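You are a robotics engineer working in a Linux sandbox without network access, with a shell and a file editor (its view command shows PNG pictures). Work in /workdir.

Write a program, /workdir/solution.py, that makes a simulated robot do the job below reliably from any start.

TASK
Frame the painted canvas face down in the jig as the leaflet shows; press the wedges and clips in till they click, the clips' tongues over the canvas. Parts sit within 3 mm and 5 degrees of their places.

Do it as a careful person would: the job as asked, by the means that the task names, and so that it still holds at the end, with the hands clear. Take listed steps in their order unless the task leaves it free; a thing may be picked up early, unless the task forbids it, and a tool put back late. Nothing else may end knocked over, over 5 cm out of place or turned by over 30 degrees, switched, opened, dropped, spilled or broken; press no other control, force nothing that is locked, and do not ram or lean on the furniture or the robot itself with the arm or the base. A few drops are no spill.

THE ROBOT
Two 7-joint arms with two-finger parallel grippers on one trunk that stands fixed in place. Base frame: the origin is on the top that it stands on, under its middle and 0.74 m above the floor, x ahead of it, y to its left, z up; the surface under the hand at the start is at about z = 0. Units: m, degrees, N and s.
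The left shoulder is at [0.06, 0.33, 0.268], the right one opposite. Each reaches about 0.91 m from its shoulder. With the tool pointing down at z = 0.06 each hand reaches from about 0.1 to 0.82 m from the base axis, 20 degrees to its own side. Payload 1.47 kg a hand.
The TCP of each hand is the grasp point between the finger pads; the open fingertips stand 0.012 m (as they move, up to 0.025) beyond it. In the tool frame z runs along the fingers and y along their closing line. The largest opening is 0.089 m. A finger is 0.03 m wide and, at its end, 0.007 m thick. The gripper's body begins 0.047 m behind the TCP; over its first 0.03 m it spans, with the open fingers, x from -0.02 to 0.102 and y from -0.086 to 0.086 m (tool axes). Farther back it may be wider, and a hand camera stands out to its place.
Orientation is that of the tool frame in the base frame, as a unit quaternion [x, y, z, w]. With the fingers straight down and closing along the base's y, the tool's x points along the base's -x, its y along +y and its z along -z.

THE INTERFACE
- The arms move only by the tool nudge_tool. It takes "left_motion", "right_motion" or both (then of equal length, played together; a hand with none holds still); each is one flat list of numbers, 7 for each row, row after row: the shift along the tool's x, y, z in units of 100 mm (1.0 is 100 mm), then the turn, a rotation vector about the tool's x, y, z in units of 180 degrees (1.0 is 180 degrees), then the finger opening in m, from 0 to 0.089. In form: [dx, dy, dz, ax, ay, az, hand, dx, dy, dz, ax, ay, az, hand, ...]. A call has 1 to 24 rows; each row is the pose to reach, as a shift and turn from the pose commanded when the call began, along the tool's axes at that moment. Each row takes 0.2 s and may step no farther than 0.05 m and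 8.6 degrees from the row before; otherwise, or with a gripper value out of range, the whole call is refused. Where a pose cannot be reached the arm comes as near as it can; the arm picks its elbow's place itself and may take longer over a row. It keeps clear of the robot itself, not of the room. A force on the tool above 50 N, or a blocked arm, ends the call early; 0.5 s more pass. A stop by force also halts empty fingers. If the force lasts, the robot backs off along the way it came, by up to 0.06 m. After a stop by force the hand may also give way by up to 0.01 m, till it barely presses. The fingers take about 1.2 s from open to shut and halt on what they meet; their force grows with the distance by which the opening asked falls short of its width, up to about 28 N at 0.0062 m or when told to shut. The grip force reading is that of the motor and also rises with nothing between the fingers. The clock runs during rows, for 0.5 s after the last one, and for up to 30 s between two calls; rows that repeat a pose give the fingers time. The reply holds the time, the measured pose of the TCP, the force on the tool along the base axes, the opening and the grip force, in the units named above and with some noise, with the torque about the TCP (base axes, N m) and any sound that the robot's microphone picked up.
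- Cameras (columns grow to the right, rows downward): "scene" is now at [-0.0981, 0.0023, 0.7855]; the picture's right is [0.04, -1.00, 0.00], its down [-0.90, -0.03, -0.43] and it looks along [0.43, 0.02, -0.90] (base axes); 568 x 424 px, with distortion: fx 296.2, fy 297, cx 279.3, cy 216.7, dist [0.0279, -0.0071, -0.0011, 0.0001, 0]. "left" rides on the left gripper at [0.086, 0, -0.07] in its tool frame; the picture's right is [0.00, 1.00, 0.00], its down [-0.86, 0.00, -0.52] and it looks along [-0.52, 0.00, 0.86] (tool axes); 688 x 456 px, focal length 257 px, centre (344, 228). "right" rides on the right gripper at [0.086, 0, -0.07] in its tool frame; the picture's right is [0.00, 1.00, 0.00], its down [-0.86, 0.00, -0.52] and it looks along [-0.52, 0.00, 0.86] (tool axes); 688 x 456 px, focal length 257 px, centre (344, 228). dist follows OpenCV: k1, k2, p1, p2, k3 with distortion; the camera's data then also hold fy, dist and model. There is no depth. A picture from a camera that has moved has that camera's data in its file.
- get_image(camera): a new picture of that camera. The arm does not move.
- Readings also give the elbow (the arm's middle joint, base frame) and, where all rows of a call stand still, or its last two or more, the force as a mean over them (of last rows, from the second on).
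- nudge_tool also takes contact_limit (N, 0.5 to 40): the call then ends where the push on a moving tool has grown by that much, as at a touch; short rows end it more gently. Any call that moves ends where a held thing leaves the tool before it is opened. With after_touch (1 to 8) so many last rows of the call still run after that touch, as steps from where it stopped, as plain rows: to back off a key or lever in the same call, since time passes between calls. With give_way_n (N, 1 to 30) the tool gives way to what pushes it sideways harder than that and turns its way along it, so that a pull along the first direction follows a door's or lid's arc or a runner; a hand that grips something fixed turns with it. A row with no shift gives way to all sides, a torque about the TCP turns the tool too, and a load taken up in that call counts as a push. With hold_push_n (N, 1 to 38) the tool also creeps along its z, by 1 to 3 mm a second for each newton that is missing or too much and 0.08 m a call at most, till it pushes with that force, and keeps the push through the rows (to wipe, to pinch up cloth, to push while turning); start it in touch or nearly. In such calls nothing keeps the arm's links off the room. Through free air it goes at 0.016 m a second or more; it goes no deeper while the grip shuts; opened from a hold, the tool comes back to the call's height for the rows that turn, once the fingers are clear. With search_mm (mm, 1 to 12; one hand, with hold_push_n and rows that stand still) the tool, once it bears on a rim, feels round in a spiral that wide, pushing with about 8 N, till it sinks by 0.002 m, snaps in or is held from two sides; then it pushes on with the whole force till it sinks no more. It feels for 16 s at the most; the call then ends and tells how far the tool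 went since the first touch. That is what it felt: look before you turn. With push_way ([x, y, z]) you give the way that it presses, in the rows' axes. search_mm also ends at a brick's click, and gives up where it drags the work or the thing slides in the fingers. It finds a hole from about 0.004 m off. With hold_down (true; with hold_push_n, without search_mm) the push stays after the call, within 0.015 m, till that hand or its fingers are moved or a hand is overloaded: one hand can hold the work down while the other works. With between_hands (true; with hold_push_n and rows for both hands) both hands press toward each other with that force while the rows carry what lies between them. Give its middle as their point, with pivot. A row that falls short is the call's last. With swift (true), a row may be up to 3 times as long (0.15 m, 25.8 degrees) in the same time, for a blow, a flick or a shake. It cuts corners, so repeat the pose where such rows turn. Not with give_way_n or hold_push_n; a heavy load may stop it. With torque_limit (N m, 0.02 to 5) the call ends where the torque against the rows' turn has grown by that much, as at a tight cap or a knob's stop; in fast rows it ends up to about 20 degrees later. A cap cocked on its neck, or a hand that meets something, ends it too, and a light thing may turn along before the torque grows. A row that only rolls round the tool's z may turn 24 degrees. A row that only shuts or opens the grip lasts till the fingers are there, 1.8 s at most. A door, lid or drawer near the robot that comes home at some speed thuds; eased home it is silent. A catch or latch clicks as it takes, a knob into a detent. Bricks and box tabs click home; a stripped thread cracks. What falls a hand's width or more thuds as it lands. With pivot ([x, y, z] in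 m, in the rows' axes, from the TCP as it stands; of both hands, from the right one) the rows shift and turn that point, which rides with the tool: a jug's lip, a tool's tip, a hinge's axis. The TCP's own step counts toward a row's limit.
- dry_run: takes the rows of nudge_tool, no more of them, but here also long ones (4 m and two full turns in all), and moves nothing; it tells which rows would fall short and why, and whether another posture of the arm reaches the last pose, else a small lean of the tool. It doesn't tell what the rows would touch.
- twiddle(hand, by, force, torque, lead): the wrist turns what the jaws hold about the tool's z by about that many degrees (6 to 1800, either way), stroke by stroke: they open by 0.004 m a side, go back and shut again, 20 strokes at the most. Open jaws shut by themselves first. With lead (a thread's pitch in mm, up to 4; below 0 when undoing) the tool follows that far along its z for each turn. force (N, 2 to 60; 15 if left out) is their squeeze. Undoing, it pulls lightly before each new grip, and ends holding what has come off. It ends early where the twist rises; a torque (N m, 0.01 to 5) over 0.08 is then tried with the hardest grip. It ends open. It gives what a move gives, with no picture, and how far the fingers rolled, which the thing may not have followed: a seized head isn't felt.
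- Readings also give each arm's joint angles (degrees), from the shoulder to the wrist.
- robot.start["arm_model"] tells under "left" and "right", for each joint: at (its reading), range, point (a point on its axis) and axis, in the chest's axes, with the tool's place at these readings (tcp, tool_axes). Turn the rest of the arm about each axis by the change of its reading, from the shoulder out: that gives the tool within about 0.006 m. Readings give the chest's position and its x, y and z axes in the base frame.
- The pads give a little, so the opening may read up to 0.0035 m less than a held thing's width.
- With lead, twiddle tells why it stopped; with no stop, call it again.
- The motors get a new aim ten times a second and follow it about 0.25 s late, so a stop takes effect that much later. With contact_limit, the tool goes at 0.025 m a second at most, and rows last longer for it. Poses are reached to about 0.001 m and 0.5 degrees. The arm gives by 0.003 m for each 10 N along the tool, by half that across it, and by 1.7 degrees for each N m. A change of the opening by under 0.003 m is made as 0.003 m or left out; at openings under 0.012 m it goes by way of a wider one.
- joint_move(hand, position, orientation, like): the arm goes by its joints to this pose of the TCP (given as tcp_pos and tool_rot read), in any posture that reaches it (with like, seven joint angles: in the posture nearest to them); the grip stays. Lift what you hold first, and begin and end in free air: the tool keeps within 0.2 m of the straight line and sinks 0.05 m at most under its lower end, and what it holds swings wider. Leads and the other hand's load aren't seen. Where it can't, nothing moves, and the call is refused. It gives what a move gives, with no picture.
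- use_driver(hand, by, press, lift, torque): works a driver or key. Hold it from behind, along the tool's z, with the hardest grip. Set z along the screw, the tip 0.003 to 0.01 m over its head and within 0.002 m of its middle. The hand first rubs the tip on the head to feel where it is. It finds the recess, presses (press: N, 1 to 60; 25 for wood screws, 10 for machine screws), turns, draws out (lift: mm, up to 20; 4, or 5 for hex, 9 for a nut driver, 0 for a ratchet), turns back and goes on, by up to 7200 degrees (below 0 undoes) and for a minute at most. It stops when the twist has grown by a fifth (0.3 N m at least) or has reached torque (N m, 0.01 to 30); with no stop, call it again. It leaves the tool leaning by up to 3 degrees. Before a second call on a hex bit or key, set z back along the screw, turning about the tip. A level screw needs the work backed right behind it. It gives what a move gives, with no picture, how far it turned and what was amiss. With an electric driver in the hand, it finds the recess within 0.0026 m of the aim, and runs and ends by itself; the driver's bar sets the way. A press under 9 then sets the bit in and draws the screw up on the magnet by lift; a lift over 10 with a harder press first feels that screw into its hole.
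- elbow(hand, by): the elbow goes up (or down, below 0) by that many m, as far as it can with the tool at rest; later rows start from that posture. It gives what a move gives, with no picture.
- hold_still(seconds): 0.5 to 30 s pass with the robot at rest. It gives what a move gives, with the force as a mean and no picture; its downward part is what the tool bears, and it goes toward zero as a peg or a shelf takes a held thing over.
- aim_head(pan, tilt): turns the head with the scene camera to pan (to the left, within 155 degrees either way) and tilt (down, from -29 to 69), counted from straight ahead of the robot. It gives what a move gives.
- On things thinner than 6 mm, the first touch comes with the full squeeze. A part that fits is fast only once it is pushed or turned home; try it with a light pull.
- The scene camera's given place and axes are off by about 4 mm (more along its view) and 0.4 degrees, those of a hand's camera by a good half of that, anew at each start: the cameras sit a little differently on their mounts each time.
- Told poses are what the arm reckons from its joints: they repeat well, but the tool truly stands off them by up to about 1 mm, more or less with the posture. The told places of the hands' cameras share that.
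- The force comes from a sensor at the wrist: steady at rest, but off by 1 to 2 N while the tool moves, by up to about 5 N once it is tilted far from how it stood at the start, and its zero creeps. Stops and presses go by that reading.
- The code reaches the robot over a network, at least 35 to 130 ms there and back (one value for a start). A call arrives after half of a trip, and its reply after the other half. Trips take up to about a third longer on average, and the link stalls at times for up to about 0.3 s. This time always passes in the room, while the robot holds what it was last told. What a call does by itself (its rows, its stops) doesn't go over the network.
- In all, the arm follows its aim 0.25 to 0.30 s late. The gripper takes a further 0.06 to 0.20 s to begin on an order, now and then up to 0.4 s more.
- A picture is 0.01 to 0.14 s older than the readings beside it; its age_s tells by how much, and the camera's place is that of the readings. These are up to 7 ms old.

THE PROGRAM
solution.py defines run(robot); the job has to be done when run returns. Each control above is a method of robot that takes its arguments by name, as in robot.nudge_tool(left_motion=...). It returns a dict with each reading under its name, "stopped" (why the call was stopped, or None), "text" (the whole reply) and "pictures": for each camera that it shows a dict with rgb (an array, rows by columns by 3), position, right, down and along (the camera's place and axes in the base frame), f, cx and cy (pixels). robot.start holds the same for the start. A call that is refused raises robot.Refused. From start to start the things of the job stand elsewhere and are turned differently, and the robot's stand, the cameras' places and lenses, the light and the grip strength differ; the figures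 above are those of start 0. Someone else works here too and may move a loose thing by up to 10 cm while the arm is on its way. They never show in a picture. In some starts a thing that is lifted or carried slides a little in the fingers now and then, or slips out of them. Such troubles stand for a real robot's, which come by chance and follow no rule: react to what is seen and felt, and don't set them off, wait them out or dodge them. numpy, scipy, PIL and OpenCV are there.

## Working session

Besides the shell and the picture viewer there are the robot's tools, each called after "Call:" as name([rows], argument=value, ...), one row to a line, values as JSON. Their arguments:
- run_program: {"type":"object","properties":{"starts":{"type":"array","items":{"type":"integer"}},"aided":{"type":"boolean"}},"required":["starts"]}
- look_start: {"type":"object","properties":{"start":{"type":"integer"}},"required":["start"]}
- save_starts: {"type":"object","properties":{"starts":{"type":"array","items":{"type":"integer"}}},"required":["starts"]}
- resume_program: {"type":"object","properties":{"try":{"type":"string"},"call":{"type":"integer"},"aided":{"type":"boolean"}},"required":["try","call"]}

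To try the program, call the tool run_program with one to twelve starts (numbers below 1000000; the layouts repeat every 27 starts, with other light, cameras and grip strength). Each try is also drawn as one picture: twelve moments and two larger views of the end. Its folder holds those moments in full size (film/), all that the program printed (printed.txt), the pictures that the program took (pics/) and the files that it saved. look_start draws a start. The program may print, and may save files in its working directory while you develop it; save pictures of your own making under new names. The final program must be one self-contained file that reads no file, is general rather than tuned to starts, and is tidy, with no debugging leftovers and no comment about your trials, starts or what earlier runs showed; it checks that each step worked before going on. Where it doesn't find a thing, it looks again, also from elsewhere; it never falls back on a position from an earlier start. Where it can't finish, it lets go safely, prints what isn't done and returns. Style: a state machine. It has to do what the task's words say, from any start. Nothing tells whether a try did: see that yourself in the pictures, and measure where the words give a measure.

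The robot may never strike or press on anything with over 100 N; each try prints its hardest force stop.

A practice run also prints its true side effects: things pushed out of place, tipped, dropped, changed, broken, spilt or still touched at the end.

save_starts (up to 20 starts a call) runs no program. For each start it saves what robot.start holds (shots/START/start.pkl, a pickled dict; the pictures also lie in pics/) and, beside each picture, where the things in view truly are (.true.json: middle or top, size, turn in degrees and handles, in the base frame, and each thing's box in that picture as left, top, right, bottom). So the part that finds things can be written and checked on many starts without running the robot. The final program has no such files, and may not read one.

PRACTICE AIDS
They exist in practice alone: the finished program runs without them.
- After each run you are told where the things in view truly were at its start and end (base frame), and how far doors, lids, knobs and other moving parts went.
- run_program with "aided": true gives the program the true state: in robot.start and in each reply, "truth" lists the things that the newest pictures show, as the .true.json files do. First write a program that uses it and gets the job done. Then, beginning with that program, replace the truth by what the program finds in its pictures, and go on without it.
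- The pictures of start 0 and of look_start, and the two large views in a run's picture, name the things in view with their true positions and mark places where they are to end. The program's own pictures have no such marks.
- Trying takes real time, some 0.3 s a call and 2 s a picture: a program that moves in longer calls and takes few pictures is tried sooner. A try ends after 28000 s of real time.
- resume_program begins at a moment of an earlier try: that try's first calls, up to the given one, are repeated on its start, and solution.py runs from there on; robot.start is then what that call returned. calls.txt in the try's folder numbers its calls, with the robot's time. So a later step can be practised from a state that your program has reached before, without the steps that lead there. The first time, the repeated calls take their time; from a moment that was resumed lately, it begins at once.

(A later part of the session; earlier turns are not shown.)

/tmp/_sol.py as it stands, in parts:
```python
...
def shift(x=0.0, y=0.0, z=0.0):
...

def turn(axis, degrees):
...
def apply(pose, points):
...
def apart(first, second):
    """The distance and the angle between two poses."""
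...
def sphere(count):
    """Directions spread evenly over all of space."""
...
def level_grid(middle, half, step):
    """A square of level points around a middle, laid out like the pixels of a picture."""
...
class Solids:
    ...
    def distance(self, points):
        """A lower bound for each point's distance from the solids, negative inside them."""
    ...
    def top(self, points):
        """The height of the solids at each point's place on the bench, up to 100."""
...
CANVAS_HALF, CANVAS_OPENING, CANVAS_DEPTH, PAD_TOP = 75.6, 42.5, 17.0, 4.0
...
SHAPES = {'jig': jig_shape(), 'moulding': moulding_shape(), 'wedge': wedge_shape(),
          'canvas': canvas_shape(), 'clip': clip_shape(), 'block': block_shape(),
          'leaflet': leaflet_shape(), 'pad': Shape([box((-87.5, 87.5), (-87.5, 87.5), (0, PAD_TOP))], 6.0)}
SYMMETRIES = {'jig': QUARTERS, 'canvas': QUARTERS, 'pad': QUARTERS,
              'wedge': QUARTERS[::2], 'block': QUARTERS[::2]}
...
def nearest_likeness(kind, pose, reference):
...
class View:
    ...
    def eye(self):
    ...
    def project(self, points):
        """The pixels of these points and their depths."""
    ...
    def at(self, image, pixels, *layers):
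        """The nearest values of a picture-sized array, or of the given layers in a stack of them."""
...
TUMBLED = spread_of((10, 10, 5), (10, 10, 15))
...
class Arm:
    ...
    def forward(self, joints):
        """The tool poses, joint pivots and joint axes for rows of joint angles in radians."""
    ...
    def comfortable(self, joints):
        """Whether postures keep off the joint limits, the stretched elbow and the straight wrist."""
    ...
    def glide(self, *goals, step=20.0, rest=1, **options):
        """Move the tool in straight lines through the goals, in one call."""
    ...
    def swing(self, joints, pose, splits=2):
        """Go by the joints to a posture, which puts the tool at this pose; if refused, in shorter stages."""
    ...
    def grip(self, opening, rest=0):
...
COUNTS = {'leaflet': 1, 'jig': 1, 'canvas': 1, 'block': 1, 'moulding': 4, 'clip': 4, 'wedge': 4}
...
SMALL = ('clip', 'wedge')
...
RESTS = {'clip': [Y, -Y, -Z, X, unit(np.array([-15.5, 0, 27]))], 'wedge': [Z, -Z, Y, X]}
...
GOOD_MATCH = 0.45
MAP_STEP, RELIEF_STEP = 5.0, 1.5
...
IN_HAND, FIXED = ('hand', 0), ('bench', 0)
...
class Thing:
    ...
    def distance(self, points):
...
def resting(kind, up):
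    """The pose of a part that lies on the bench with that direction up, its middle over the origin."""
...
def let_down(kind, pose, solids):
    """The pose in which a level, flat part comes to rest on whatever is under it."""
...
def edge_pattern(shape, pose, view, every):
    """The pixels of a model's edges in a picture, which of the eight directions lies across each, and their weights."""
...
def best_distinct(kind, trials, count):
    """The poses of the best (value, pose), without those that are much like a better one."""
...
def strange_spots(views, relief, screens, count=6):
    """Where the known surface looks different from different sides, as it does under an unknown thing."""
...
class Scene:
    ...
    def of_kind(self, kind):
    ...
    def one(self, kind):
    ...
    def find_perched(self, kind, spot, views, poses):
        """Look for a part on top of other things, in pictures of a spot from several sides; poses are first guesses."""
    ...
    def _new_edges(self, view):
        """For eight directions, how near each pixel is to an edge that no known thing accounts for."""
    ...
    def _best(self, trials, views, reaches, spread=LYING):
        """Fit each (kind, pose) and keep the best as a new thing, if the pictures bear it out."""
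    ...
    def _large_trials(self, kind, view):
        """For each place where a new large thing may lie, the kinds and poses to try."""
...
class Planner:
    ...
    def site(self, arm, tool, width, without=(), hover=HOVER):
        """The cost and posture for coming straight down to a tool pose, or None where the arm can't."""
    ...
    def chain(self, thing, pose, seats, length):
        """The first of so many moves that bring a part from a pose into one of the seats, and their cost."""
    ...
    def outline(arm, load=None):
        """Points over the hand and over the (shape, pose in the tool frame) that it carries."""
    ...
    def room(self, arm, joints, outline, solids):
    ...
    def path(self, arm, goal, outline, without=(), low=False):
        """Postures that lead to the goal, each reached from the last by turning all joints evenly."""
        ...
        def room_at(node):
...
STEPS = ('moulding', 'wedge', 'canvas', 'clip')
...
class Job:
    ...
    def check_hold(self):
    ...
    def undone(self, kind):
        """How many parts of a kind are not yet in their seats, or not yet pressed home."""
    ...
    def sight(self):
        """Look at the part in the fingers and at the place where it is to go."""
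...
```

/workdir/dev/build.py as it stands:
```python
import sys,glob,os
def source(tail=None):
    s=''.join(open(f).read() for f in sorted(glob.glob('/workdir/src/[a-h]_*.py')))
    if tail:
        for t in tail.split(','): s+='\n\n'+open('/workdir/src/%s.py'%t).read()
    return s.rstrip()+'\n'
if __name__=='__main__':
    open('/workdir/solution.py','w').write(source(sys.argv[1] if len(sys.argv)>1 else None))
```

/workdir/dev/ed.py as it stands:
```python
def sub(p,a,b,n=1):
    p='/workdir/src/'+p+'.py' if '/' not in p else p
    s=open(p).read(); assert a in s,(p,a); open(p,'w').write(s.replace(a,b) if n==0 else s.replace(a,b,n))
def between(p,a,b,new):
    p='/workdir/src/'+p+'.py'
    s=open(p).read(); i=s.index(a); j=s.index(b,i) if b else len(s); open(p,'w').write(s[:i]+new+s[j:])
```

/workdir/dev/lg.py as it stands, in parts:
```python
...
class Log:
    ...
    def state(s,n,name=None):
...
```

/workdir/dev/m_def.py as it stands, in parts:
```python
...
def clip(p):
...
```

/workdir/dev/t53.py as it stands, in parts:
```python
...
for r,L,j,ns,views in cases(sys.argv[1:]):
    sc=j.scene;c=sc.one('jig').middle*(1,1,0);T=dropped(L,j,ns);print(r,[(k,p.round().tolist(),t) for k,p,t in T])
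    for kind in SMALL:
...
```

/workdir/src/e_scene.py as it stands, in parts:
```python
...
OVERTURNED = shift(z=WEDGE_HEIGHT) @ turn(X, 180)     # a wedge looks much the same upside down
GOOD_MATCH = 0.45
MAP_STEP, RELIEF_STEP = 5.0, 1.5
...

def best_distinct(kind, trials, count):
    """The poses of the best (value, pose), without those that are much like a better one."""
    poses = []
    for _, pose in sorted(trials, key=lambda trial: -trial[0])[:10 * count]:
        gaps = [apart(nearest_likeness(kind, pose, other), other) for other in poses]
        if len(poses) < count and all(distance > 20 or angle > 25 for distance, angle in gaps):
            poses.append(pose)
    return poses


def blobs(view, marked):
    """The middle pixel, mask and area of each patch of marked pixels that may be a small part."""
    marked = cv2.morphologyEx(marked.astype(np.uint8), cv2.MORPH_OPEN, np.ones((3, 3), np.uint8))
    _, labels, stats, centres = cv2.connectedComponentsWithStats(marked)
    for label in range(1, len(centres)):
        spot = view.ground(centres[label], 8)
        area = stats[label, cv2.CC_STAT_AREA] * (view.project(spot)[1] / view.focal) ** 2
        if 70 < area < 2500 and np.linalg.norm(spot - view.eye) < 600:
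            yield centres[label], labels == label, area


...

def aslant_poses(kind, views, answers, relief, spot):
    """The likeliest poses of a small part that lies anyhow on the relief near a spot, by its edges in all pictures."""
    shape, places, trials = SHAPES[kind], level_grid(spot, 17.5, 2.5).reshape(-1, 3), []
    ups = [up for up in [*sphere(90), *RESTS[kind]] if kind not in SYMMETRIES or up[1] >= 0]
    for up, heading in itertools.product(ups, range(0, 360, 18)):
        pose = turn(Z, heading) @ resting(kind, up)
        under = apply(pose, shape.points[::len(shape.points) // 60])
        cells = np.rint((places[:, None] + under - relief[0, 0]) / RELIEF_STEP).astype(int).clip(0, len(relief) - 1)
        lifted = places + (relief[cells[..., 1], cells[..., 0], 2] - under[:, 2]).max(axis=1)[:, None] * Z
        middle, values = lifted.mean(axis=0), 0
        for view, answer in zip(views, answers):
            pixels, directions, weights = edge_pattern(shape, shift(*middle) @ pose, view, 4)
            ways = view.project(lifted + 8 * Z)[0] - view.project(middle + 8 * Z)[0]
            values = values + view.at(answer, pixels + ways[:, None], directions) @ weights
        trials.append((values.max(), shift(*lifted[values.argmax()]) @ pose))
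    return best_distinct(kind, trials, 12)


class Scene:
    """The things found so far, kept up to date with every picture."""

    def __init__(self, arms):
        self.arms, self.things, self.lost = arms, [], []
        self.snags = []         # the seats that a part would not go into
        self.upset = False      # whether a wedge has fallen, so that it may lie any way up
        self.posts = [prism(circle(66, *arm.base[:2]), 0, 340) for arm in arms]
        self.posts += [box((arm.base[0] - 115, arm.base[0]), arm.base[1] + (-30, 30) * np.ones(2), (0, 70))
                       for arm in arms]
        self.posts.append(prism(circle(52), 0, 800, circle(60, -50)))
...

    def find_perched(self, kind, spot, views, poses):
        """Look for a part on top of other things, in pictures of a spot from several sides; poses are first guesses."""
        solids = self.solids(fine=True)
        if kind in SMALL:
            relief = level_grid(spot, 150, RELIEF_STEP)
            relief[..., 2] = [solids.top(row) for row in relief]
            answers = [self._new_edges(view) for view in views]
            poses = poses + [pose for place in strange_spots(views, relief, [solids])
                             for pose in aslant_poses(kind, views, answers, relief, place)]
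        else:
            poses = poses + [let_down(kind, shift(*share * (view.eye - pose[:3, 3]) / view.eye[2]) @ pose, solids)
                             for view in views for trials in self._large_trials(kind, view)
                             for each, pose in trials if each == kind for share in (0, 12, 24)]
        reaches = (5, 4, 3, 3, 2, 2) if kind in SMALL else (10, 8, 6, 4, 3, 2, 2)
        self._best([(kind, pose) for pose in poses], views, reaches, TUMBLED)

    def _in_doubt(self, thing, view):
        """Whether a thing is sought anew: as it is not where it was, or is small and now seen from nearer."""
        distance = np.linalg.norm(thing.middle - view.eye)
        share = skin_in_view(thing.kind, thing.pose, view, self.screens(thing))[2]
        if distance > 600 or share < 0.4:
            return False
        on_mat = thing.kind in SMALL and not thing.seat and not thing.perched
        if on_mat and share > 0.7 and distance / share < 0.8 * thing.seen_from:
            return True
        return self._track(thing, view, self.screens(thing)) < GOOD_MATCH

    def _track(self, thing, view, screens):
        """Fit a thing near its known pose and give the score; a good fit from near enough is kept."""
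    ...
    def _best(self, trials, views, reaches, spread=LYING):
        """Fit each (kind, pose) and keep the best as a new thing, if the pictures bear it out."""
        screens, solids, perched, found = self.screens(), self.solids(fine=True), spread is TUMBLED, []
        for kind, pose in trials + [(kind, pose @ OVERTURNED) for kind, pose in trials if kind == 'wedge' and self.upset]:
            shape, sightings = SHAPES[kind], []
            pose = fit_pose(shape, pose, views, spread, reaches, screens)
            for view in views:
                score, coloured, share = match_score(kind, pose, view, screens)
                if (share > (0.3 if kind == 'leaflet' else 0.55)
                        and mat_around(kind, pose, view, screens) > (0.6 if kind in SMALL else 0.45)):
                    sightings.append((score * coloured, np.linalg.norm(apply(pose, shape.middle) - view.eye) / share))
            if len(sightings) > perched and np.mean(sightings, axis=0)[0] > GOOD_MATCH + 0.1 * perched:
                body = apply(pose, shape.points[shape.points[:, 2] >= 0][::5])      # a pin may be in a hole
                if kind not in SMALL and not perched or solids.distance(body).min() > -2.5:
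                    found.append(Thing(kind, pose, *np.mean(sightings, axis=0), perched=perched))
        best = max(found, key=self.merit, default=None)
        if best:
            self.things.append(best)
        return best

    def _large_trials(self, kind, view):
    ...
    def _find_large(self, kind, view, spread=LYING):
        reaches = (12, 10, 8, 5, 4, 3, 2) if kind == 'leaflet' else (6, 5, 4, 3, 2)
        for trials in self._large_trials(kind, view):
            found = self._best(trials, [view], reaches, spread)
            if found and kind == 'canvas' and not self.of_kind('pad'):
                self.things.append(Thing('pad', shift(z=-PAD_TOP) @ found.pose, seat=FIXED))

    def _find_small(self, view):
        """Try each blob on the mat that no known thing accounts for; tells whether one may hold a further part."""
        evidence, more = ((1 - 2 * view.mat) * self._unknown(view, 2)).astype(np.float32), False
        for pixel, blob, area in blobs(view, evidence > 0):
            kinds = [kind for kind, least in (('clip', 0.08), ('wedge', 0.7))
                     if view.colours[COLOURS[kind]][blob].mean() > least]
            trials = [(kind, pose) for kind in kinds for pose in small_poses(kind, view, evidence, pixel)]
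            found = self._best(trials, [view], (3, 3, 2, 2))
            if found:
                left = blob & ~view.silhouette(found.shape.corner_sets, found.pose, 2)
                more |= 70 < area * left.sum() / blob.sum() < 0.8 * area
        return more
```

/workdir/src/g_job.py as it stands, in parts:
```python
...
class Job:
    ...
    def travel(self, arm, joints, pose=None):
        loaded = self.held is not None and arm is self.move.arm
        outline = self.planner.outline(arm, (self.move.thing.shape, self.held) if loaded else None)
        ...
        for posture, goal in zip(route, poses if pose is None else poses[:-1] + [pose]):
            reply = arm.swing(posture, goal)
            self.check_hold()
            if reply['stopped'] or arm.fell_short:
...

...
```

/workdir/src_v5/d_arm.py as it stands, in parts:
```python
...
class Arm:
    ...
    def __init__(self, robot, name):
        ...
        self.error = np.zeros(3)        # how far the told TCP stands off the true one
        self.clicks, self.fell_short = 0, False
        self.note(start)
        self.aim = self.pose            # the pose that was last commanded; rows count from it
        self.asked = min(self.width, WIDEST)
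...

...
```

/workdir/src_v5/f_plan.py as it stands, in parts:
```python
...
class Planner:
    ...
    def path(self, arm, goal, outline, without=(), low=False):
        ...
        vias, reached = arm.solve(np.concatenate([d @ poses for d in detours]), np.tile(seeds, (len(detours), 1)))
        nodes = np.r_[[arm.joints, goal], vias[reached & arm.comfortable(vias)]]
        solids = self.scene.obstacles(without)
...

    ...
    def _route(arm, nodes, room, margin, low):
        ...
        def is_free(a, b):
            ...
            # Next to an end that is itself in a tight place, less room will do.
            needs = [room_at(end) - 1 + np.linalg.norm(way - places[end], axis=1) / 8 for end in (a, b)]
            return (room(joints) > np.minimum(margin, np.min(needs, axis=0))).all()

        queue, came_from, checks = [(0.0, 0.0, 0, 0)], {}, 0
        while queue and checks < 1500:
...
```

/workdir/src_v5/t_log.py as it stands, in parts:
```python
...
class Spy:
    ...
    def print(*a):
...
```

View /workdir/pics/a.png

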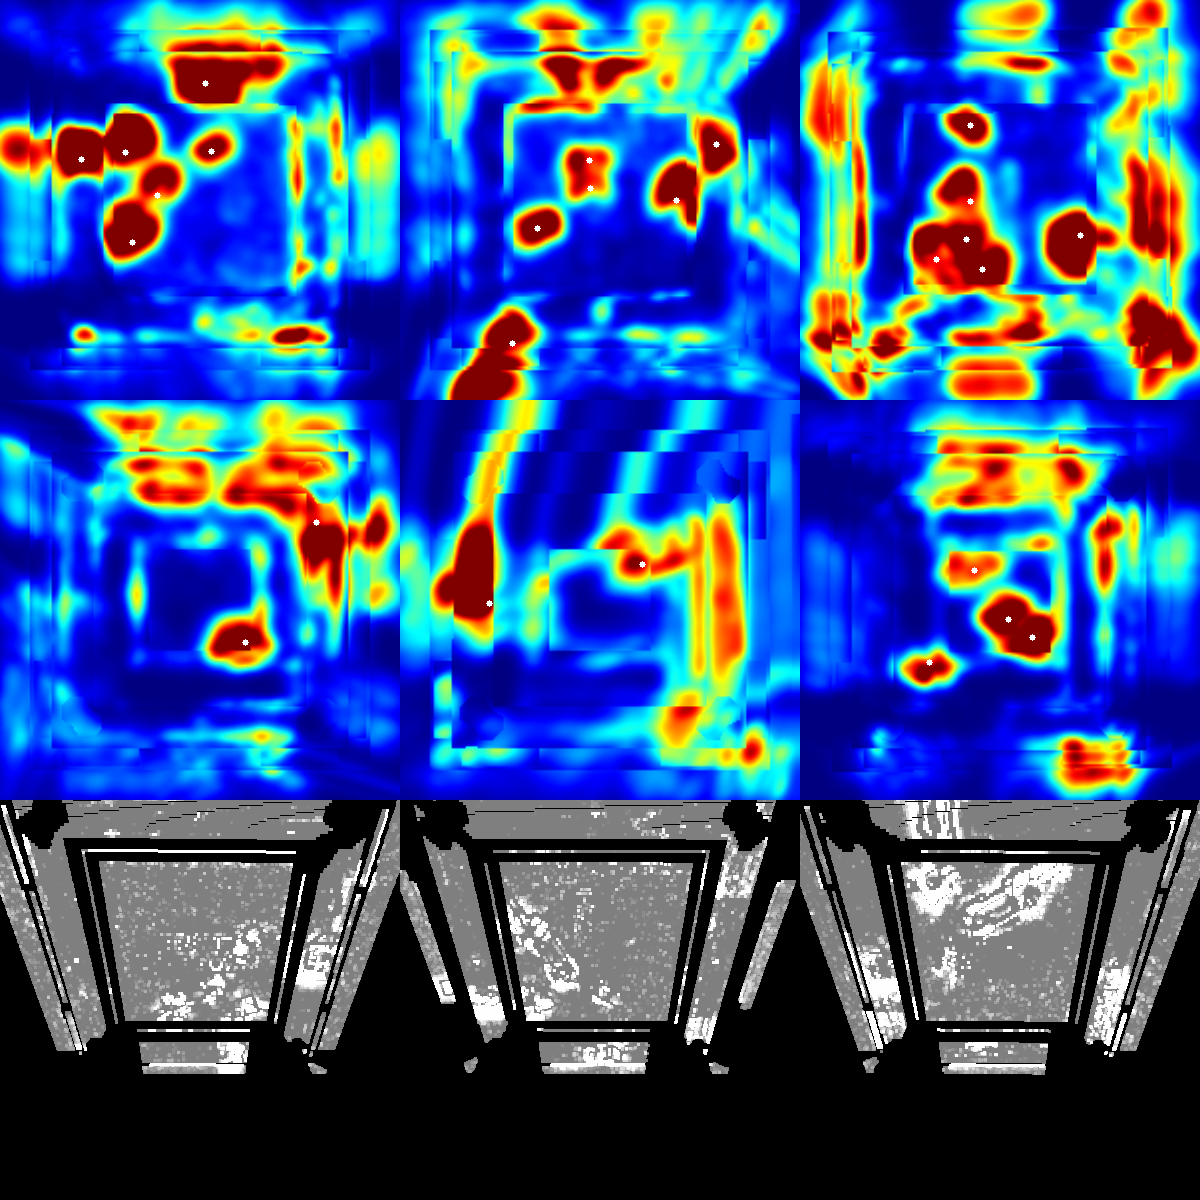

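```bash
cd /workdir/dev; python3 - <<'P'
from ed import *
between('e_scene','def aslant_poses','\n\nclass Scene','''def perched_poses(kind, ups, views, answers, relief, spot):
    """The likeliest poses of a small part on the relief near a spot, with one of these directions up."""
    shape, places, trials = SHAPES[kind], level_grid(spot, 20, 2.5).reshape(-1, 3), []
    quarters = (places[:, :2] > spot[:2]) @ (1, 2)
    for up, heading in itertools.product(ups, range(0, 360, 18)):
        pose = turn(Z, heading) @ resting(kind, up)
        under = apply(pose, shape.points[::len(shape.points) // 60])
        cells = np.rint((places[:, None] + under - relief[0, 0]) / RELIEF_STEP).astype(int).clip(0, len(relief) - 1)
        lifted = places + (relief[cells[..., 1], cells[..., 0], 2] - under[:, 2]).max(axis=1)[:, None] * Z
        middle, values = lifted.mean(axis=0), 0
        for view, answer in zip(views, answers):
            pixels, directions, weights = edge_pattern(shape, shift(*middle) @ pose, view, 4)
            ways = view.project(lifted + 8 * Z)[0] - view.project(middle + 8 * Z)[0]
            values = values + view.at(answer, pixels + ways[:, None], directions) @ weights
        trials += [(values[k], shift(*lifted[k]) @ pose) for k in {np.argmax(values * (quarters == q)) for q in range(4)}]
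    return best_distinct(kind, trials, 8, 6)
''')
between('e_scene','def best_distinct','def blobs','''def best_distinct(kind, trials, count, spacing=np.inf):
    """The poses of the best (value, pose), without those that are much like a better one."""
    poses = []
    for _, pose in sorted(trials, key=lambda trial: -trial[0])[:10 * count]:
        gaps = (apart(nearest_likeness(kind, pose, other), other) for other in poses)
        if len(poses) < count and all(distance > spacing or angle > 25 for distance, angle in gaps):
            poses.append(pose)
    return poses


''')
between('e_scene','    def find_perched','    def _in_doubt','''    def find_perched(self, kind, spot, views, poses):
        """Look for a part on top of other things, in pictures of a spot from several sides; poses are first guesses."""
        reaches, known = (5, 4, 3, 3, 2, 2) if kind in SMALL else (10, 8, 6, 4, 3, 2, 2), len(self.things)
        best = None
        for guesses in itertools.chain([poses], self._perched_guesses(kind, spot, views)):
            found = self._best([(kind, pose) for pose in guesses], views, reaches, TUMBLED)
            del self.things[known:]
            best = max(filter(None, (best, found)), key=self.merit, default=None)
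            if best and best.score > SURE_MATCH:
                break
        self.things += [best] * bool(best)

    def _perched_guesses(self, kind, spot, views):
        """Batches of poses to try for a perched part, the likeliest first."""
        solids = self.solids(fine=True)
        if kind in SMALL:
            relief = level_grid(spot, 150, RELIEF_STEP)
            relief[..., 2] = [solids.top(row) for row in relief]
            answers = [self._new_edges(view) for view in views]
            slants = [up for up in sphere(90) if kind not in SYMMETRIES or up[1] >= 0]
            for place in strange_spots(views, relief, [solids]):
                yield [pose for ups in (RESTS[kind], slants) for pose in perched_poses(kind, ups, views, answers, relief, place)]
        for view in views * (kind not in SMALL):
            for trials in self._large_trials(kind, view):
                yield [let_down(kind, shift(*height * (view.eye - pose[:3, 3]) / view.eye[2]) @ pose, solids)
                       for each, pose in trials if each == kind for height in (0, 12, 24)]

''')
sub('e_scene',"GOOD_MATCH = 0.45","GOOD_MATCH, SURE_MATCH = 0.45, 0.72")
# _best no longer adds
sub('e_scene','''        best = max(found, key=self.merit, default=None)
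        if best:
            self.things.append(best)
        return best
''','''        return max(found, key=self.merit, default=None)
''')
sub('e_scene','"""Fit each (kind, pose) and keep the best as a new thing, if the pictures bear it out."""','"""Fit each (kind, pose) and give the best as a new thing, or None if the pictures bear none out."""')
sub('e_scene','''        reaches, known = (5, 4, 3, 3, 2, 2) if kind in SMALL else (10, 8, 6, 4, 3, 2, 2), len(self.things)
        best = None
''','''        best, reaches = None, (5, 4, 3, 3, 2, 2) if kind in SMALL else (10, 8, 6, 4, 3, 2, 2)
''')
sub('e_scene','''            del self.things[known:]
''','')
sub('e_scene','''        self.things += [best] * bool(best)
''','''        if best:
            self.things.append(best)
''')
sub('e_scene','''            if found and kind == 'canvas' and not self.of_kind('pad'):
                self.things.append(Thing('pad', shift(z=-PAD_TOP) @ found.pose, seat=FIXED))''','''            if found:
                self.things.append(found)
                if kind == 'canvas' and not self.one('pad'):
                    self.things.append(Thing('pad', shift(z=-PAD_TOP) @ found.pose, seat=FIXED))''')
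sub('e_scene','''            if found:
                left = blob''','''            if found:
                self.things.append(found)
                left = blob''')
P
sed -i 's/    sc=j.scene;c=/    sc=j.scene;sc.upset=True;c=/' t53.py
(timeout 570 python3 t53.py 032 034 038 > /tmp/a.txt 2>&1 &  timeout 570 python3 t53.py 036 037 035 > /tmp/b.txt 2>&1; wait); cat /tmp/a.txt /tmp/b.txt | cut -c1-90
```

```text
032 [('clip', [273.0, -104.0, 22.0], 180), ('wedge', [216.0, -131.0, 37.0], 0), ('clip', [
   clip clip [ 248. -137.   30.] off1.5 tilt90/90 s0.84 t7
   clip clip [254. -71.  20.] off1.9 tilt88/90 s0.76 t7
   clip clip [ 272. -105.   23.] off1.5 tilt178/180 s0.77 t14
   clip none t37
   wedge wedge [ 216. -133.   36.] off2.3 tilt1/0 s0.84 t5
   wedge wedge [ 313. -138.   18.] off1.1 tilt91/90 s0.75 t5
   wedge wedge [ 309. -190.   36.] off2.3 tilt3/0 s0.81 t6
   wedge none t24
034 [('wedge', [208.0, -28.0, 20.0], 180), ('wedge', [247.0, -79.0, 20.0], 0), ('wedge', [
   clip clip [313. -48.  17.] off1.0 tilt30/30 s0.79 t8
   clip wedge [256. -48.  24.] off13.0 tilt93/0 s0.59 t37
   clip none t38
   wedge wedge [208. -28.  18.] off1.9 tilt179/180 s0.75 t8
   wedge wedge [248. -58.  19.] off1.3 tilt2/0 s0.80 t10
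   wedge wedge [247. -78.  19.] off1.2 tilt1/0 s0.80 t12
   wedge wedge [342. -90.  36.] off1.1 tilt1/0 s0.90 t12
   wedge none t21
038 [('clip', [329.0, -72.0, 29.0], 41), ('clip', [252.0, -53.0, 44.0], 90), ('clip', [286
   clip clip [328. -71.  31.] off2.0 tilt41/41 s0.73 t6
   clip clip [309. -83.  31.] off2.7 tilt89/90 s0.78 t6
   clip clip [251. -52.  44.] off1.8 tilt89/90 s0.73 t5
   clip clip [ 285. -121.   34.] off2.0 tilt179/180 s0.79 t6
   clip none t38
   wedge none t22
036 [('clip', [392.0, -159.0, 41.0], 89), ('clip', [339.0, -69.0, 36.0], 39)]
   clip clip [339. -70.  37.] off1.1 tilt39/39 s0.73 t6
   clip clip [ 391. -159.   42.] off1.8 tilt91/89 s0.74 t14
   clip none t36
   wedge clip [ 389. -181.   45.] off22.8 tilt47/89 s0.56 t24
037 [('clip', [287.0, -76.0, 39.0], 90), ('clip', [172.0, -47.0, 43.0], 166)]
   clip clip [287. -75.  39.] off1.0 tilt91/90 s0.66 t40
   clip clip [172. -46.  44.] off1.2 tilt167/166 s0.65 t34
   clip none t34
   wedge clip [300. -78.  59.] off23.8 tilt117/90 s0.60 t20
035 [('clip', [365.0, -73.0, 24.0], 40), ('clip', [292.0, -48.0, 20.0], 62), ('wedge', [28
   clip clip [365. -74.  26.] off2.2 tilt38/40 s0.73 t8
   clip clip [292. -47.  22.] off2.3 tilt63/62 s0.80 t7
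   clip clip [257. -54.  25.] off3.4 tilt178/180 s0.76 t7
   clip clip [282. -98.  25.] off3.3 tilt178/180 s0.74 t13
   clip none t28
   wedge wedge [280. -70.  21.] off1.3 tilt1/0 s0.77 t5
   wedge wedge [ 282. -155.   21.] off1.9 tilt1/0 s0.78 t9
   wedge none t20
```

```bash
cd /workdir/dev; python3 - <<'P'
from ed import *
sub('e_scene','''            if len(sightings) > perched and np.mean(sightings, axis=0)[0] > GOOD_MATCH + 0.1 * perched:
                body = apply(pose, shape.points[shape.points[:, 2] >= 0][::5])      # a pin may be in a hole
                if kind not in SMALL and not perched or solids.distance(body).min() > -2.5:
                    found.append(Thing(kind, pose, *np.mean(sightings, axis=0), perched=perched))''','''            if len(sightings) > perched and np.mean(sightings, axis=0)[0] > (PERCHED_MATCH if perched else GOOD_MATCH):
                body = apply(pose, shape.points[shape.points[:, 2] >= 0][::5])      # a pin may be in a hole
                gap = solids.distance(body).min()
                if gap > -2.5 and min(gap, body[:, 2].min()) < 9 or kind not in SMALL and not perched:
                    found.append(Thing(kind, pose, *np.mean(sightings, axis=0), perched=perched))''')
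sub('e_scene',"GOOD_MATCH, SURE_MATCH = 0.45, 0.72","GOOD_MATCH, PERCHED_MATCH, SURE_MATCH = 0.45, 0.58, 0.72")
P
tail -32 ../runs/037_start19/trace.txt | cut -c1-150; grep -B12 -A12 "no clear path" ../runs/031_start19/trace.txt | cut -c1-150 | head -60
```

```text
328 t584 joint r  p[291.6 -65.3 145.6] F[-0.2 -0.2 -0.9] w55.9  
329 look right
330 t587 joint r  p[285.5 -71.1 145.2] F[ 0.1  0.2 -0.6] w55.9  
331 look right
== choose @331 cpu4
== approach @331 cpu4 clip [ 25. 170.   8.]->[308. -52.] left w36 cost5.1
332 t589 nudge l  p[300.2 619.9 328.9] F[ 0.6 -0.6  0.6] w44.9  
333 t591 joint r  p[ 282.5 -336.2  236.9] F[ 0.3  0.1 -0.8] w55.9  
334 t594 joint r  p[ 300.2 -620.3  329.5] F[ 0.1 -0.3 -0.7] w55.9  
335 t604 joint l  p[247.1 371.6 264.4] F[ 0.6 -0.6  0.4] w44.9  
336 t607 joint l  p[162.6 167.7  75.2] F[ 0.2 -0.4  0.8] w44.9  
337 t609 joint l  p[ 12.8 167.3  75.6] F[ 0.2 -0.5  0.7] w44.9  
338 look left
== grasp @338 cpu13
339 t610 nudge l  p[ 13.8 167.9  60.4] F[ 0.  -0.4  0.9] w44.9  
340 t613 nudge l cont=3.0 p[ 13.8 167.8  27.1] F[ 0.2 -0.3  0.9] w44.9  
341 t615 nudge l  p[ 13.6 167.5  27.5] F[ 0.1 -0.5  1.2] w36.0  
== carry @341 cpu13
342 t616 nudge l  p[ 13.7 168.1  57.1] F[ 0.1 -0.4  0.7] w36.0  
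>> Trouble: no clear path for the left arm
== recover @342 cpu74
== carry @342 cpu74
343 t647 nudge l  p[ 13.7 167.3  87. ] F[ 0.  -0.5  0.8] w36.0  
344 t648 joint l  p[ 13.9 167.4  75.2] F[ 0.  -0.4  0.9] w36.0  
== sight @344 cpu74
345 t650 nudge l  p[ 52.  135.1  76. ] F[ 0.  -0.3  1. ] w55.9  
346 look left
347 t652 joint l  p[-21.  142.4 131.7] F[ 0.3 -0.6  0.9] w55.9  
348 look left
== choose @348 cpu151
== leave @348 cpu474
349 t684 joint r  p[ 299.8 -621.4  329.4] F[ 0.   0.2 -0.9] w55.9  
== choose @337 cpu64
== press @337 cpu64
338 t609 nudge l  p[ 255.6 -143.1  104.5] F[ 0.3 -0.5  0.4] w0.0  
339 t611 joint l  p[ 255.3 -142.4   81. ] F[ 0.5 -0.5  0.4] w0.0  
340 t615 nudge l cont=2.0 p[ 255.6 -142.4   66.6] F[ 0.6 -0.7  1. ] w0.0 TOUCH 
>> touch 1.5
341 t617 nudge l hold=24.0 push=[4.868027281232223e-10, 6.638896553473924e-10, 0.9999999999999999] p[ 255.9 -142.9   65.1] F[-2.9 11.  24.5] w0.0  {'h
>> 24.0 -0.0 [-2.9 11.  24.5] 1
342 t619 nudge l  p[ 255.6 -142.5  113.1] F[ 0.5 -0.6  0.4] w0.0  
== choose @342 cpu67
== approach @342 cpu70 clip [ 25. 170.   8.]->('block', 0) left w36 cost10.7
343 t623 nudge l  p[ 255.5 -142.6  112.9] F[ 0.6 -0.5  0.4] w44.9  
>> Trouble: no clear path for the left arm
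== recover @343 cpu86
344 look left
== choose @344 cpu86
== approach @344 cpu88 clip [ 25. 170.   8.]->('block', 2) left w36 cost8.1
345 t642 nudge l  p[ 255.5 -142.6  112.9] F[ 0.5 -0.7  0.4] w44.9  
346 t650 joint l  p[320.  368.4 192.7] F[ 0.2 -1.   0.7] w44.9  
347 t653 joint l  p[ 36.  641.7  93. ] F[ 0.5 -0.9  0.4] w44.9  
348 t656 joint l  p[-164.2  397.7   82.8] F[ 0.4 -0.8  0.7] w44.9  
349 t658 joint l  p[  0.9 165.5  73.1] F[ 0.1 -0.6  1.2] w44.9  
350 look left
== grasp @350 cpu95
351 t660 nudge l  p[  1.8 165.3  58.3] F[ 0.1 -0.8  0.9] w44.9  
```

```bash
cd /workdir/dev; python3 - <<'P'
from ed import *
sub('f_plan','''            needs = [room_at(end) - 1 + np.linalg.norm(way - places[end], axis=1) / 8 for end in (a, b)]
            return (room(joints) > np.minimum(margin, np.min(needs, axis=0))).all()
''','''            needs = [room_at(end) - 1 + np.linalg.norm(way - places[end], axis=1) / 8 for end in (a, b)]
            needs = np.minimum(margin, np.min(needs, axis=0))
            return all((room(joints[first::6]) > needs[first::6]).all() for first in (3, 0, 5, 2, 4, 1) if first < count)
''')
sub('f_plan',"nodes = np.r_[[arm.joints, goal], vias[reached & arm.comfortable(vias)]]","nodes = np.r_[[arm.joints, goal, *arm.trail[-8:]], vias[reached & arm.comfortable(vias)]]")
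sub('d_arm','''        self.clicks, self.fell_short = 0, False
''','''        self.clicks, self.fell_short = 0, False
        self.trail = []                 # the postures it has come through, which lead back out of tight places
''')
sub('g_job','''            reply = arm.swing(posture, goal)
''','''            arm.trail.append(arm.joints)
            reply = arm.swing(posture, goal)
''')
P
cat > t58.py <<'P'
from lg import *
L=Log('037_start19')
j=L.state(331,'approach');arm=j.move.arm;j.arms[0].joints=j.arms[0].home;arm.width=45
t=time.time();route=j.planner.path(arm,j.move.pick,j.planner.outline(arm));print(arm.forward(route)[0][:,:3,3],time.time()-t)
trail=[arm.joints]+list(route[:-1])
for tr in ([],trail):
    j=L.state(342,'recover');arm=j.move.arm;arm.trail=tr;t=time.time()
    for low in (True,False):
      try: print(arm.forward(j.planner.path(arm,j.move.place,j.planner.outline(arm,(j.move.thing.shape,j.held)),[j.move.thing],low))[0][:,:3,3])
      except Trouble as e: print(e)
      print(time.time()-t)
print(np.degrees(arm.joints),np.degrees(j.move.place))
P
python3 t58.py
```

```text
[[247.16 371.22 266.1 ]
 [162.24 167.97  76.42]
 [ 12.24 167.97  76.42]] 4.245486259460449
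no clear path for the left arm
11.797183513641357
no clear path for the left arm
23.01352620124817
[[163.68 167.7   87.14]
 [247.16 371.22 266.1 ]
 [166.72 -54.4   98.6 ]
 [317.63 -37.33 112.42]]
10.435783863067627
[[163.68 167.7   87.14]
 [247.16 371.22 266.1 ]
 [317.63 -37.33 112.42]]
21.35581874847412
[158.4   0.2 -20.6 157.7 -25.8  69.4 167.8] [  46.11   -0.81    0.    148.47  103.     33.02 -137.12]
```

```bash
cd /workdir/dev; cat > ../src/t_slip.py <<'P'
def STOP(job,name): return job.troubles>14 or job.sweeps>2 or job.plans>90
def PATCH(job):
    rng=np.random.default_rng(int(time.time()));sight=job.sight
    when={k:rng.integers(1,COUNTS[k]+1) if rng.random()<SHARE else 0 for k in STEPS}
    def slip():
        m=job.move;arm=m.arm;kind=m.thing.kind
        if m.seat and m.seat[0]==kind and job.undone(kind)==when[kind]:
            when[kind]=0;d=(job.scene.one('jig').middle-m.thing.middle)*rng.uniform(0,0.9)+rng.normal(size=3)*18;d[2]=0
            pose=shift(*d)@arm.aim
            if job.planner.site(arm,pose,m.grip.width,[m.thing],0.0):
                arm.glide(pose)
            print('Trouble: SLIP',kind,apply(arm.pose@job.held,m.thing.shape.middle).round())
            arm.grip(m.grip.width+25);job.check_hold()
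        return sight()
    job.sight=slip
SHARE=1.0
P
python3 build.py t_log,t_slip
```

```text
(no output)
```

Call:
run_program(starts=[5,11,17,18], aided=true)

```text
start 5: the program ran to its end; ended at 875 s after 487 calls; force stops 0; side effects: none; picture: runs/039_start5/film.png
truly, at the start (base frame, m): frame molding middle [0.328, 0.068, 0.009], turned 167.0 degrees; frame molding middle [0.326, 0.146, 0.009], turned -179.0 degrees; frame molding middle [0.326, -0.285, 0.009], turned 4.0 degrees; frame molding middle [0.292, -0.351, 0.009], turned 3.0 degrees; painted canvas middle [0.232, -0.545, 0.013], turned -58.0 degrees; corner wedge middle [0.228, 0.2, 0.008], turned -21.0 degrees; canvas clip middle [0.468, 0.006, 0.008], turned -41.0 degrees; corner wedge middle [0.166, 0.184, 0.008], turned -26.0 degrees; canvas clip middle [0.207, 0.292, 0.008], turned -22.0 degrees; canvas clip middle [0.485, 0.364, 0.008], turned -3.0 degrees; corner wedge middle [0.207, 0.38, 0.008], turned 171.0 degrees; canvas clip middle [0.471, 0.187, 0.008], turned -109.0 degrees; framing leaflet middle [0.608, -0.119, 0.133], turned -92.0 degrees; clip block middle [0.35, 0.32, 0.007], turned -90.0 degrees
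truly, at the end (base frame, m): frame molding middle [0.305, -0.011, 0.021], turned -180.0 degrees; frame molding middle [0.394, -0.1, 0.021], turned 90.0 degrees; frame molding middle [0.305, -0.188, 0.021], turned 0.0 degrees; frame molding middle [0.217, -0.1, 0.021], turned -90.0 degrees; painted canvas middle [0.306, -0.1, 0.028], turned 0.0 degrees; corner wedge middle [0.394, -0.011, 0.027], turned -90.0 degrees; canvas clip middle [0.468, 0.006, 0.008], turned -41.0 degrees; corner wedge middle [0.216, -0.011, 0.027], turned 0.0 degrees; canvas clip middle [0.207, 0.292, 0.008], turned -22.0 degrees; corner wedge middle [0.394, -0.188, 0.027], turned -92.0 degrees; canvas clip middle [0.485, 0.364, 0.008], turned -3.0 degrees; corner wedge middle [0.217, -0.189, 0.027], turned -91.0 degrees; canvas clip middle [0.471, 0.187, 0.008], turned -109.0 degrees; framing leaflet middle [0.608, -0.119, 0.133], turned -92.0 degrees; clip block middle [0.35, 0.32, 0.007], turned -90.0 degrees
Trouble: SLIP moulding [334. -91.  69.]
Trouble: the moulding is not in the fingers
Trouble: SLIP wedge [ 258. -172.   78.]
Trouble: the wedge is not in the fingers
Trouble: SLIP canvas [ 298. -100.   74.]
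Trouble: the canvas is not in the fingers
calls 487 looks 125 cpu 152 troubles 3

start 11: the program ran to its end; ended at 1179 s after 645 calls; force stops 0; side effects: none; picture: runs/039_start11/film.png
truly, at the start (base frame, m): frame molding middle [0.29, 0.06, 0.009], turned -180.0 degrees; frame molding middle [0.408, 0.135, 0.009], turned -1.0 degrees; frame molding middle [0.302, -0.289, 0.009], turned 177.0 degrees; frame molding middle [0.331, -0.37, 0.009], turned 5.0 degrees; painted canvas middle [0.358, -0.524, 0.013], turned -81.0 degrees; corner wedge middle [0.363, 0.2, 0.008], turned 74.0 degrees; canvas clip middle [0.459, 0.039, 0.008], turned 117.0 degrees; corner wedge middle [0.373, 0.253, 0.008], turned 16.0 degrees; canvas clip middle [0.107, 0.199, 0.008], turned -42.0 degrees; corner wedge middle [0.105, 0.043, 0.008], turned 179.0 degrees; canvas clip middle [0.581, 0.148, 0.008], turned -79.0 degrees; corner wedge middle [0.594, 0.219, 0.008], turned -103.0 degrees; canvas clip middle [0.268, 0.231, 0.008], turned 31.0 degrees; clip block middle [0.35, 0.32, 0.007], turned -90.0 degrees; framing leaflet middle [0.602, -0.132, 0.133], turned -94.0 degrees; felt pad middle [0.358, -0.524, 0.002], turned -81.0 degrees
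truly, at the end (base frame, m): frame molding middle [0.306, -0.012, 0.021], turned 180.0 degrees; frame molding middle [0.305, -0.189, 0.021], turned 0.0 degrees; frame molding middle [0.394, -0.101, 0.021], turned 90.0 degrees; frame molding middle [0.217, -0.1, 0.021], turned -90.0 degrees; painted canvas middle [0.305, -0.101, 0.028], turned 0.0 degrees; corner wedge middle [0.394, -0.012, 0.027], turned 89.0 degrees; canvas clip middle [0.387, -0.101, 0.031], turned 90.0 degrees; corner wedge middle [0.217, -0.012, 0.027], turned 0.0 degrees; canvas clip middle [0.305, -0.182, 0.031], turned 0.0 degrees; corner wedge middle [0.217, -0.189, 0.027], turned -90.0 degrees; canvas clip middle [0.224, -0.1, 0.031], turned -90.0 degrees; corner wedge middle [0.394, -0.189, 0.027], turned 179.0 degrees; canvas clip middle [0.306, -0.019, 0.031], turned -180.0 degrees; felt pad middle [0.358, -0.524, 0.002], turned -81.0 degrees; blue watercolor pan middle [0.335, 0.908, 0.008], turned -84.0 degrees; clip block middle [0.348, 0.318, 0.007], turned -90.0 degrees
Trouble: SLIP moulding [334. -92.  69.]
Trouble: the moulding is not in the fingers
Trouble: SLIP wedge [257. -20.  78.]
Trouble: the wedge is not in the fingers
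Trouble: the wedge does not go into its seat
Trouble: SLIP canvas [ 298. -101.   75.]
Trouble: the canvas is not in the fingers
Trouble: SLIP clip [ 312. -171.   79.]
Trouble: the clip is not in the fingers
calls 645 looks 106 cpu 109 troubles 5

start 17: the program ran to its end; ended at 757 s after 354 calls; force stops 0; side effects: none; picture: runs/039_start17/film.png
truly, at the start (base frame, m): frame molding middle [0.373, 0.107, 0.009], turned -163.0 degrees; frame molding middle [0.369, 0.431, 0.009], turned 17.0 degrees; frame molding middle [0.241, -0.263, 0.009], turned 171.0 degrees; frame molding middle [0.249, -0.362, 0.009], turned 12.0 degrees; painted canvas middle [0.341, -0.552, 0.013], turned -103.0 degrees; corner wedge middle [0.116, 0.092, 0.008], turned -83.0 degrees; canvas clip middle [0.259, 0.259, 0.008], turned 162.0 degrees; corner wedge middle [0.068, 0.128, 0.008], turned 20.0 degrees; canvas clip middle [0.091, 0.225, 0.008], turned -176.0 degrees; corner wedge middle [0.518, 0.285, 0.008], turned 56.0 degrees; canvas clip middle [0.437, 0.191, 0.008], turned 132.0 degrees; corner wedge middle [0.135, 0.035, 0.008], turned 67.0 degrees; canvas clip middle [0.465, 0.024, 0.008], turned 27.0 degrees; framing leaflet middle [0.613, -0.202, 0.133], turned -89.0 degrees; clip block middle [0.35, 0.32, 0.007], turned -90.0 degrees
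truly, at the end (base frame, m): frame molding middle [0.304, -0.011, 0.021], turned -180.0 degrees; frame molding middle [0.305, -0.189, 0.021], turned 0.0 degrees; frame molding middle [0.332, -0.09, 0.038], turned 90.0 degrees; frame molding middle [0.393, -0.098, 0.021], turned 90.0 degrees; painted canvas middle [0.341, -0.552, 0.013], turned -103.0 degrees; corner wedge middle [0.116, 0.092, 0.008], turned -83.0 degrees; canvas clip middle [0.259, 0.259, 0.008], turned 162.0 degrees; corner wedge middle [0.068, 0.128, 0.008], turned 20.0 degrees; canvas clip middle [0.091, 0.225, 0.008], turned -176.0 degrees; corner wedge middle [0.518, 0.285, 0.008], turned 56.0 degrees; canvas clip middle [0.437, 0.191, 0.008], turned 132.0 degrees; corner wedge middle [0.135, 0.035, 0.008], turned 67.0 degrees; canvas clip middle [0.465, 0.024, 0.008], turned 27.0 degrees; framing leaflet middle [0.613, -0.202, 0.133], turned -89.0 degrees; felt pad middle [0.341, -0.552, 0.002], turned -103.0 degrees; clip block middle [0.35, 0.32, 0.007], turned -90.0 degrees
Trouble: SLIP moulding [333. -90.  69.]
Trouble: the moulding is not in the fingers
calls 354 looks 138 cpu 228 troubles 1

start 18: the program ran to its end; ended at 1128 s after 588 calls; force stops 0; side effects: none; picture: runs/039_start18/film.png
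truly, at the start (base frame, m): frame molding middle [0.274, 0.095, 0.009], turned -176.0 degrees; frame molding middle [0.315, 0.158, 0.009], turned 180.0 degrees; frame molding middle [0.357, -0.289, 0.009], turned 1.0 degrees; frame molding middle [0.278, -0.383, 0.009], turned -2.0 degrees; painted canvas middle [0.374, -0.545, 0.013], turned -81.0 degrees; corner wedge middle [0.177, 0.151, 0.008], turned 78.0 degrees; canvas clip middle [0.133, 0.232, 0.008], turned -104.0 degrees; corner wedge middle [0.304, 0.257, 0.008], turned 43.0 degrees; canvas clip middle [0.094, 0.155, 0.008], turned 168.0 degrees; corner wedge middle [0.549, 0.122, 0.008], turned -62.0 degrees; canvas clip middle [0.301, 0.381, 0.008], turned -38.0 degrees; corner wedge middle [0.331, 0.21, 0.008], turned -83.0 degrees; canvas clip middle [0.576, 0.214, 0.008], turned 64.0 degrees; framing leaflet middle [0.606, -0.165, 0.133], turned -91.0 degrees; clip block middle [0.35, 0.32, 0.007], turned -90.0 degrees
truly, at the end (base frame, m): frame molding middle [0.306, -0.012, 0.021], turned 180.0 degrees; frame molding middle [0.394, -0.101, 0.021], turned 90.0 degrees; frame molding middle [0.305, -0.189, 0.021], turned 0.0 degrees; frame molding middle [0.217, -0.1, 0.021], turned -90.0 degrees; painted canvas middle [0.305, -0.1, 0.028], turned 0.0 degrees; corner wedge middle [0.217, -0.011, 0.028], turned 179.0 degrees; canvas clip middle [0.387, -0.101, 0.031], turned 90.0 degrees; corner wedge middle [0.216, -0.189, 0.027], turned -2.0 degrees; canvas clip middle [0.305, -0.182, 0.031], turned 0.0 degrees; corner wedge middle [0.394, -0.19, 0.028], turned 179.0 degrees; canvas clip middle [0.306, -0.018, 0.031], turned 180.0 degrees; corner wedge middle [0.395, -0.012, 0.028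], turned -91.0 degrees; canvas clip middle [0.224, -0.1, 0.031], turned -90.0 degrees; felt pad middle [0.374, -0.545, 0.002], turned -81.0 degrees; clip block middle [0.349, 0.32, 0.007], turned -90.0 degrees
Trouble: SLIP moulding [ 306. -114.   68.]
Trouble: the moulding is not in the fingers
Trouble: SLIP wedge [ 414. -169.   77.]
Trouble: the wedge is not in the fingers
Trouble: SLIP canvas [314. -87.  75.]
Trouble: the canvas is not in the fingers
Trouble: the clip is not in the fingers
Trouble: no clear path for the left arm
Trouble: the clip is not in the fingers
Trouble: SLIP clip [356. -79.  79.]
Trouble: the clip is not in the fingers
Trouble: the clip is not in the fingers
Trouble: the clip is not in the fingers
calls 588 looks 107 cpu 159 troubles 9
```

```bash
cd /workdir/dev; ./ts.sh '039*' | cut -c1-1500; grep -A14 "SLIP canvas" ../runs/039_start5/trace.txt | cut -c1-140;  grep -A14 "SLIP mould" ../runs/039_start17/trace.txt | cut -c1-140
```

```text
039_start11  |47 mo(290,60)>mo2 r c0.0 |64 mo(408,133)>mo0 l c0.1 t1 t2 t3 t4 |104 mo(303,-289)>mo1 l c0.2 !>> Trouble: SLIP moulding [334. -92.  69.] !moulding is not in the fingers S1 |125 mo(333,-92)>mo1 l c0.0 |142 mo(330,-371)>mo3 r c0.9 |161 we(363,199)>we1 r12 c0.9 |183 we(594,219)>we0 l12 c1.0 |208 we(373,252)>we2 l12 c1.0 !>> Trouble: SLIP wedge [257. -20.  78.] !wedge is not in the fingers S1 |226 we(257,-21)>we2 r12 c1.0 |251 we(106,43)>we3 l22 c5.7 t1 t2 t3 t4 t5 t6 t7 t8 t9 t10 t11 !wedge does not go into its seat |324 we(105,45)>we3 r22 c10.2 |354 ca(359,-522)>ca0 r c0.2 !>> Trouble: SLIP canvas [ 298. -101.   75.] !canvas is not in the fingers S1 |376 ca(305,-102)>ca0 r c0.0 |391 cl(270,232)>bl1 r36 c4.7 |409 cl(334,321)>cl2 l16 c0.5 |433 cl(572,563)>bl0 l36 c5.5 |436 cl(583,148)>bl0 l36 c6.0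 |454 cl(280,324)>cl3 l16 c1.4 |476 cl(459,39)>mat r36 c8.5 |493 cl(300,100)>bl1 r36 c4.4 |510 cl(334,318)>cl1 l16 c0.7 |534 cl(107,198)>mat l36 c13.3 |549 cl(300,101)>bl1 r36 c4.5 |569 cl(333,318)>cl0 l16 c0.7 !>> Trouble: SLIP clip [ 312. -171.   79.] !clip is not in the fingers S1 |591 cl(305,-151)>cl0 r16 c1.6 t1 t2 t3 t4 t5 t6 
039_start17  S1 |48 mo(372,106)>mo2 l c0.0 |67 mo(369,431)>mo0 l c0.2 S1 |87 mo(241,-263)>mo1 l c1.2 !>> Trouble: SLIP moulding [333. -90.  69.] !moulding is not in the fingers S1 |108 mo(249,-362)>mo1 r c2.3 S48
039_start18  |47 mo(274,95)>mo2 r c0.0 |64 mo(315,158)>mo1 r c0.1 |81 mo(358,-290)>mo0 r c0.3 |98 mo(279,-383)>mo3 r c3.0 !>> Trouble: SLIP moulding [ 306. -114.   68.] !moulding is not in the fingers S1 |118 mo(306,-115)>mo3 l c0.0 |137 we(332,209)>we1 r12 c0.9 |162 we(304,257)>we0 r12 c1.0 !>> Trouble: SLIP wedge [ 414. -169.   77.] !wedge is not in the fingers |174 we(178,152)>we2 r12 c1.1 |196 we(548,123)>we0 r12 c1.9 |219 we(443,-186)>we3 l22 c5.4 t1 t2 t3 N32 N38 |259 ca(374,-546)>ca0 r c0.2 !>> Trouble: SLIP canvas [314. -87.  75.] h:'pop, pop, pop'} !canvas is not in the fingers S1 |281 ca(314,-97)>ca0 l c0.0 |298 cl(575,213)>mat l36 c7.5 !clip is not in the fingers |310 cl(-100,222)>mat l36 c9.5 !>> Trouble: no clear path for the left arm |312 cl(134,232)>mat l36 c12.8 |327 cl(300,100)>bl1 r36 c4.2 !clip is not in the fingers S1 |350 cl(364,333)>bl0 l36 c5.6 |370 cl(264,314)>cl1 r16 c1.4 !>> Trouble: SLIP clip [356. -79.  79.] !clip is not in the fingers S1 |390 cl(344,-79)>cl1 l16 c0.8 |414 cl(302,380)>mat l36 c10.0 |428 cl(300,99)>bl1 r36 c4.1 |447 cl(334,318)>cl2 l16 c0.5 |471 cl(590,114)>mat l36 c3.3 !clip is not in the fingers |483 cl(469,63)>bl0 l36 c5.9 |501 cl(282,320)>cl3 r16 c1.7 |526 cl(94,155)>mat r22 c5.6 !clip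 is not in the fingers S1 |539 cl(210,237)>bl1 r36 c4.4 |558 cl(314,319)>cl0 l16 c0.5 
039_start5  |47 mo(328,67)>mo2 r c0.0 |64 mo(326,-286)>mo0 l c0.1 |84 mo(326,146)>mo1 r c0.1 !>> Trouble: SLIP moulding [334. -91.  69.] !moulding is not in the fingers S3 |115 mo(334,-90)>mo1 l c0.0 |135 mo(291,-351)>mo3 r c2.1 |154 we(228,200)>we1 r12 c0.9 |176 we(168,184)>we2 r22 c4.3 |198 we(97,12)>we3 l22 c5.2 !>> Trouble: SLIP wedge [ 258. -172.   78.] !wedge is not in the fingers |213 we(208,379)>we3 l22 c8.1 t1 t2 S21 |299 we(120,-136)>mat r18 c7.8 |303 we(120,-137)>mat l22 c8.0 |321 we(301,81)>we0 r12 c1.0 t1 t2 t3 t4 t5 t6 t7 N32 N38 |376 ca(234,-547)>ca0 r c0.2 S1 |381 ca(231,-546)>ca0 r c0.2 !>> Trouble: SLIP canvas [ 298. -100.   74.] !canvas is not in the fingers S42
>> Trouble: SLIP canvas [ 298. -100.   74.]
392 t736 nudge r  p[ 359.1 -101.1  102.6] F[-0.6 -0.3  0.2] w58.0  
>> Trouble: the canvas is not in the fingers
== recover @392 cpu123
393 t737 nudge r  p[ 359.1 -101.1  102.5] F[-0.7 -0.4  0.2] w67.2  
394 look right
== choose @394 cpu123
== search @394 cpu123
395 t739 joint r  p[283.8 -74.5 142.5] F[-1.  -0.2  0.2] w67.2  
396 look right
== choose @396 cpu123
== search @396 cpu124
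397 t741 joint r  p[ 337.7 -154.9  134.1] F[-0.9 -0.4  0. ] w66.9  
398 look right
== choose @398 cpu124
>> Trouble: SLIP moulding [333. -90.  69.]
99 t180 nudge l  p[336.8 -90.1  93.3] F[0.  0.  0.3] w54.9  
>> Trouble: the moulding is not in the fingers
== recover @99 cpu24
100 t182 nudge l  p[336.8 -90.1  93.3] F[-0.1 -0.1  0.3] w63.6  
101 t182 nudge l  p[337.  -90.2 109.3] F[-0.1  0.2  0. ] w63.6  
102 look left
== choose @102 cpu25
== search @102 cpu25
103 t185 joint l  p[333.1 -83.6 144.5] F[0.3 0.2 0.2] w63.6  
104 look left
105 t188 joint l  p[340.7 -89.9 144.5] F[-0.1 -0.1  0.1] w63.6  
106 look left
107 t195 joint l  p[333.2 -96.6 144. ] F[0.  0.2 0.3] w63.6  
108 look left
```

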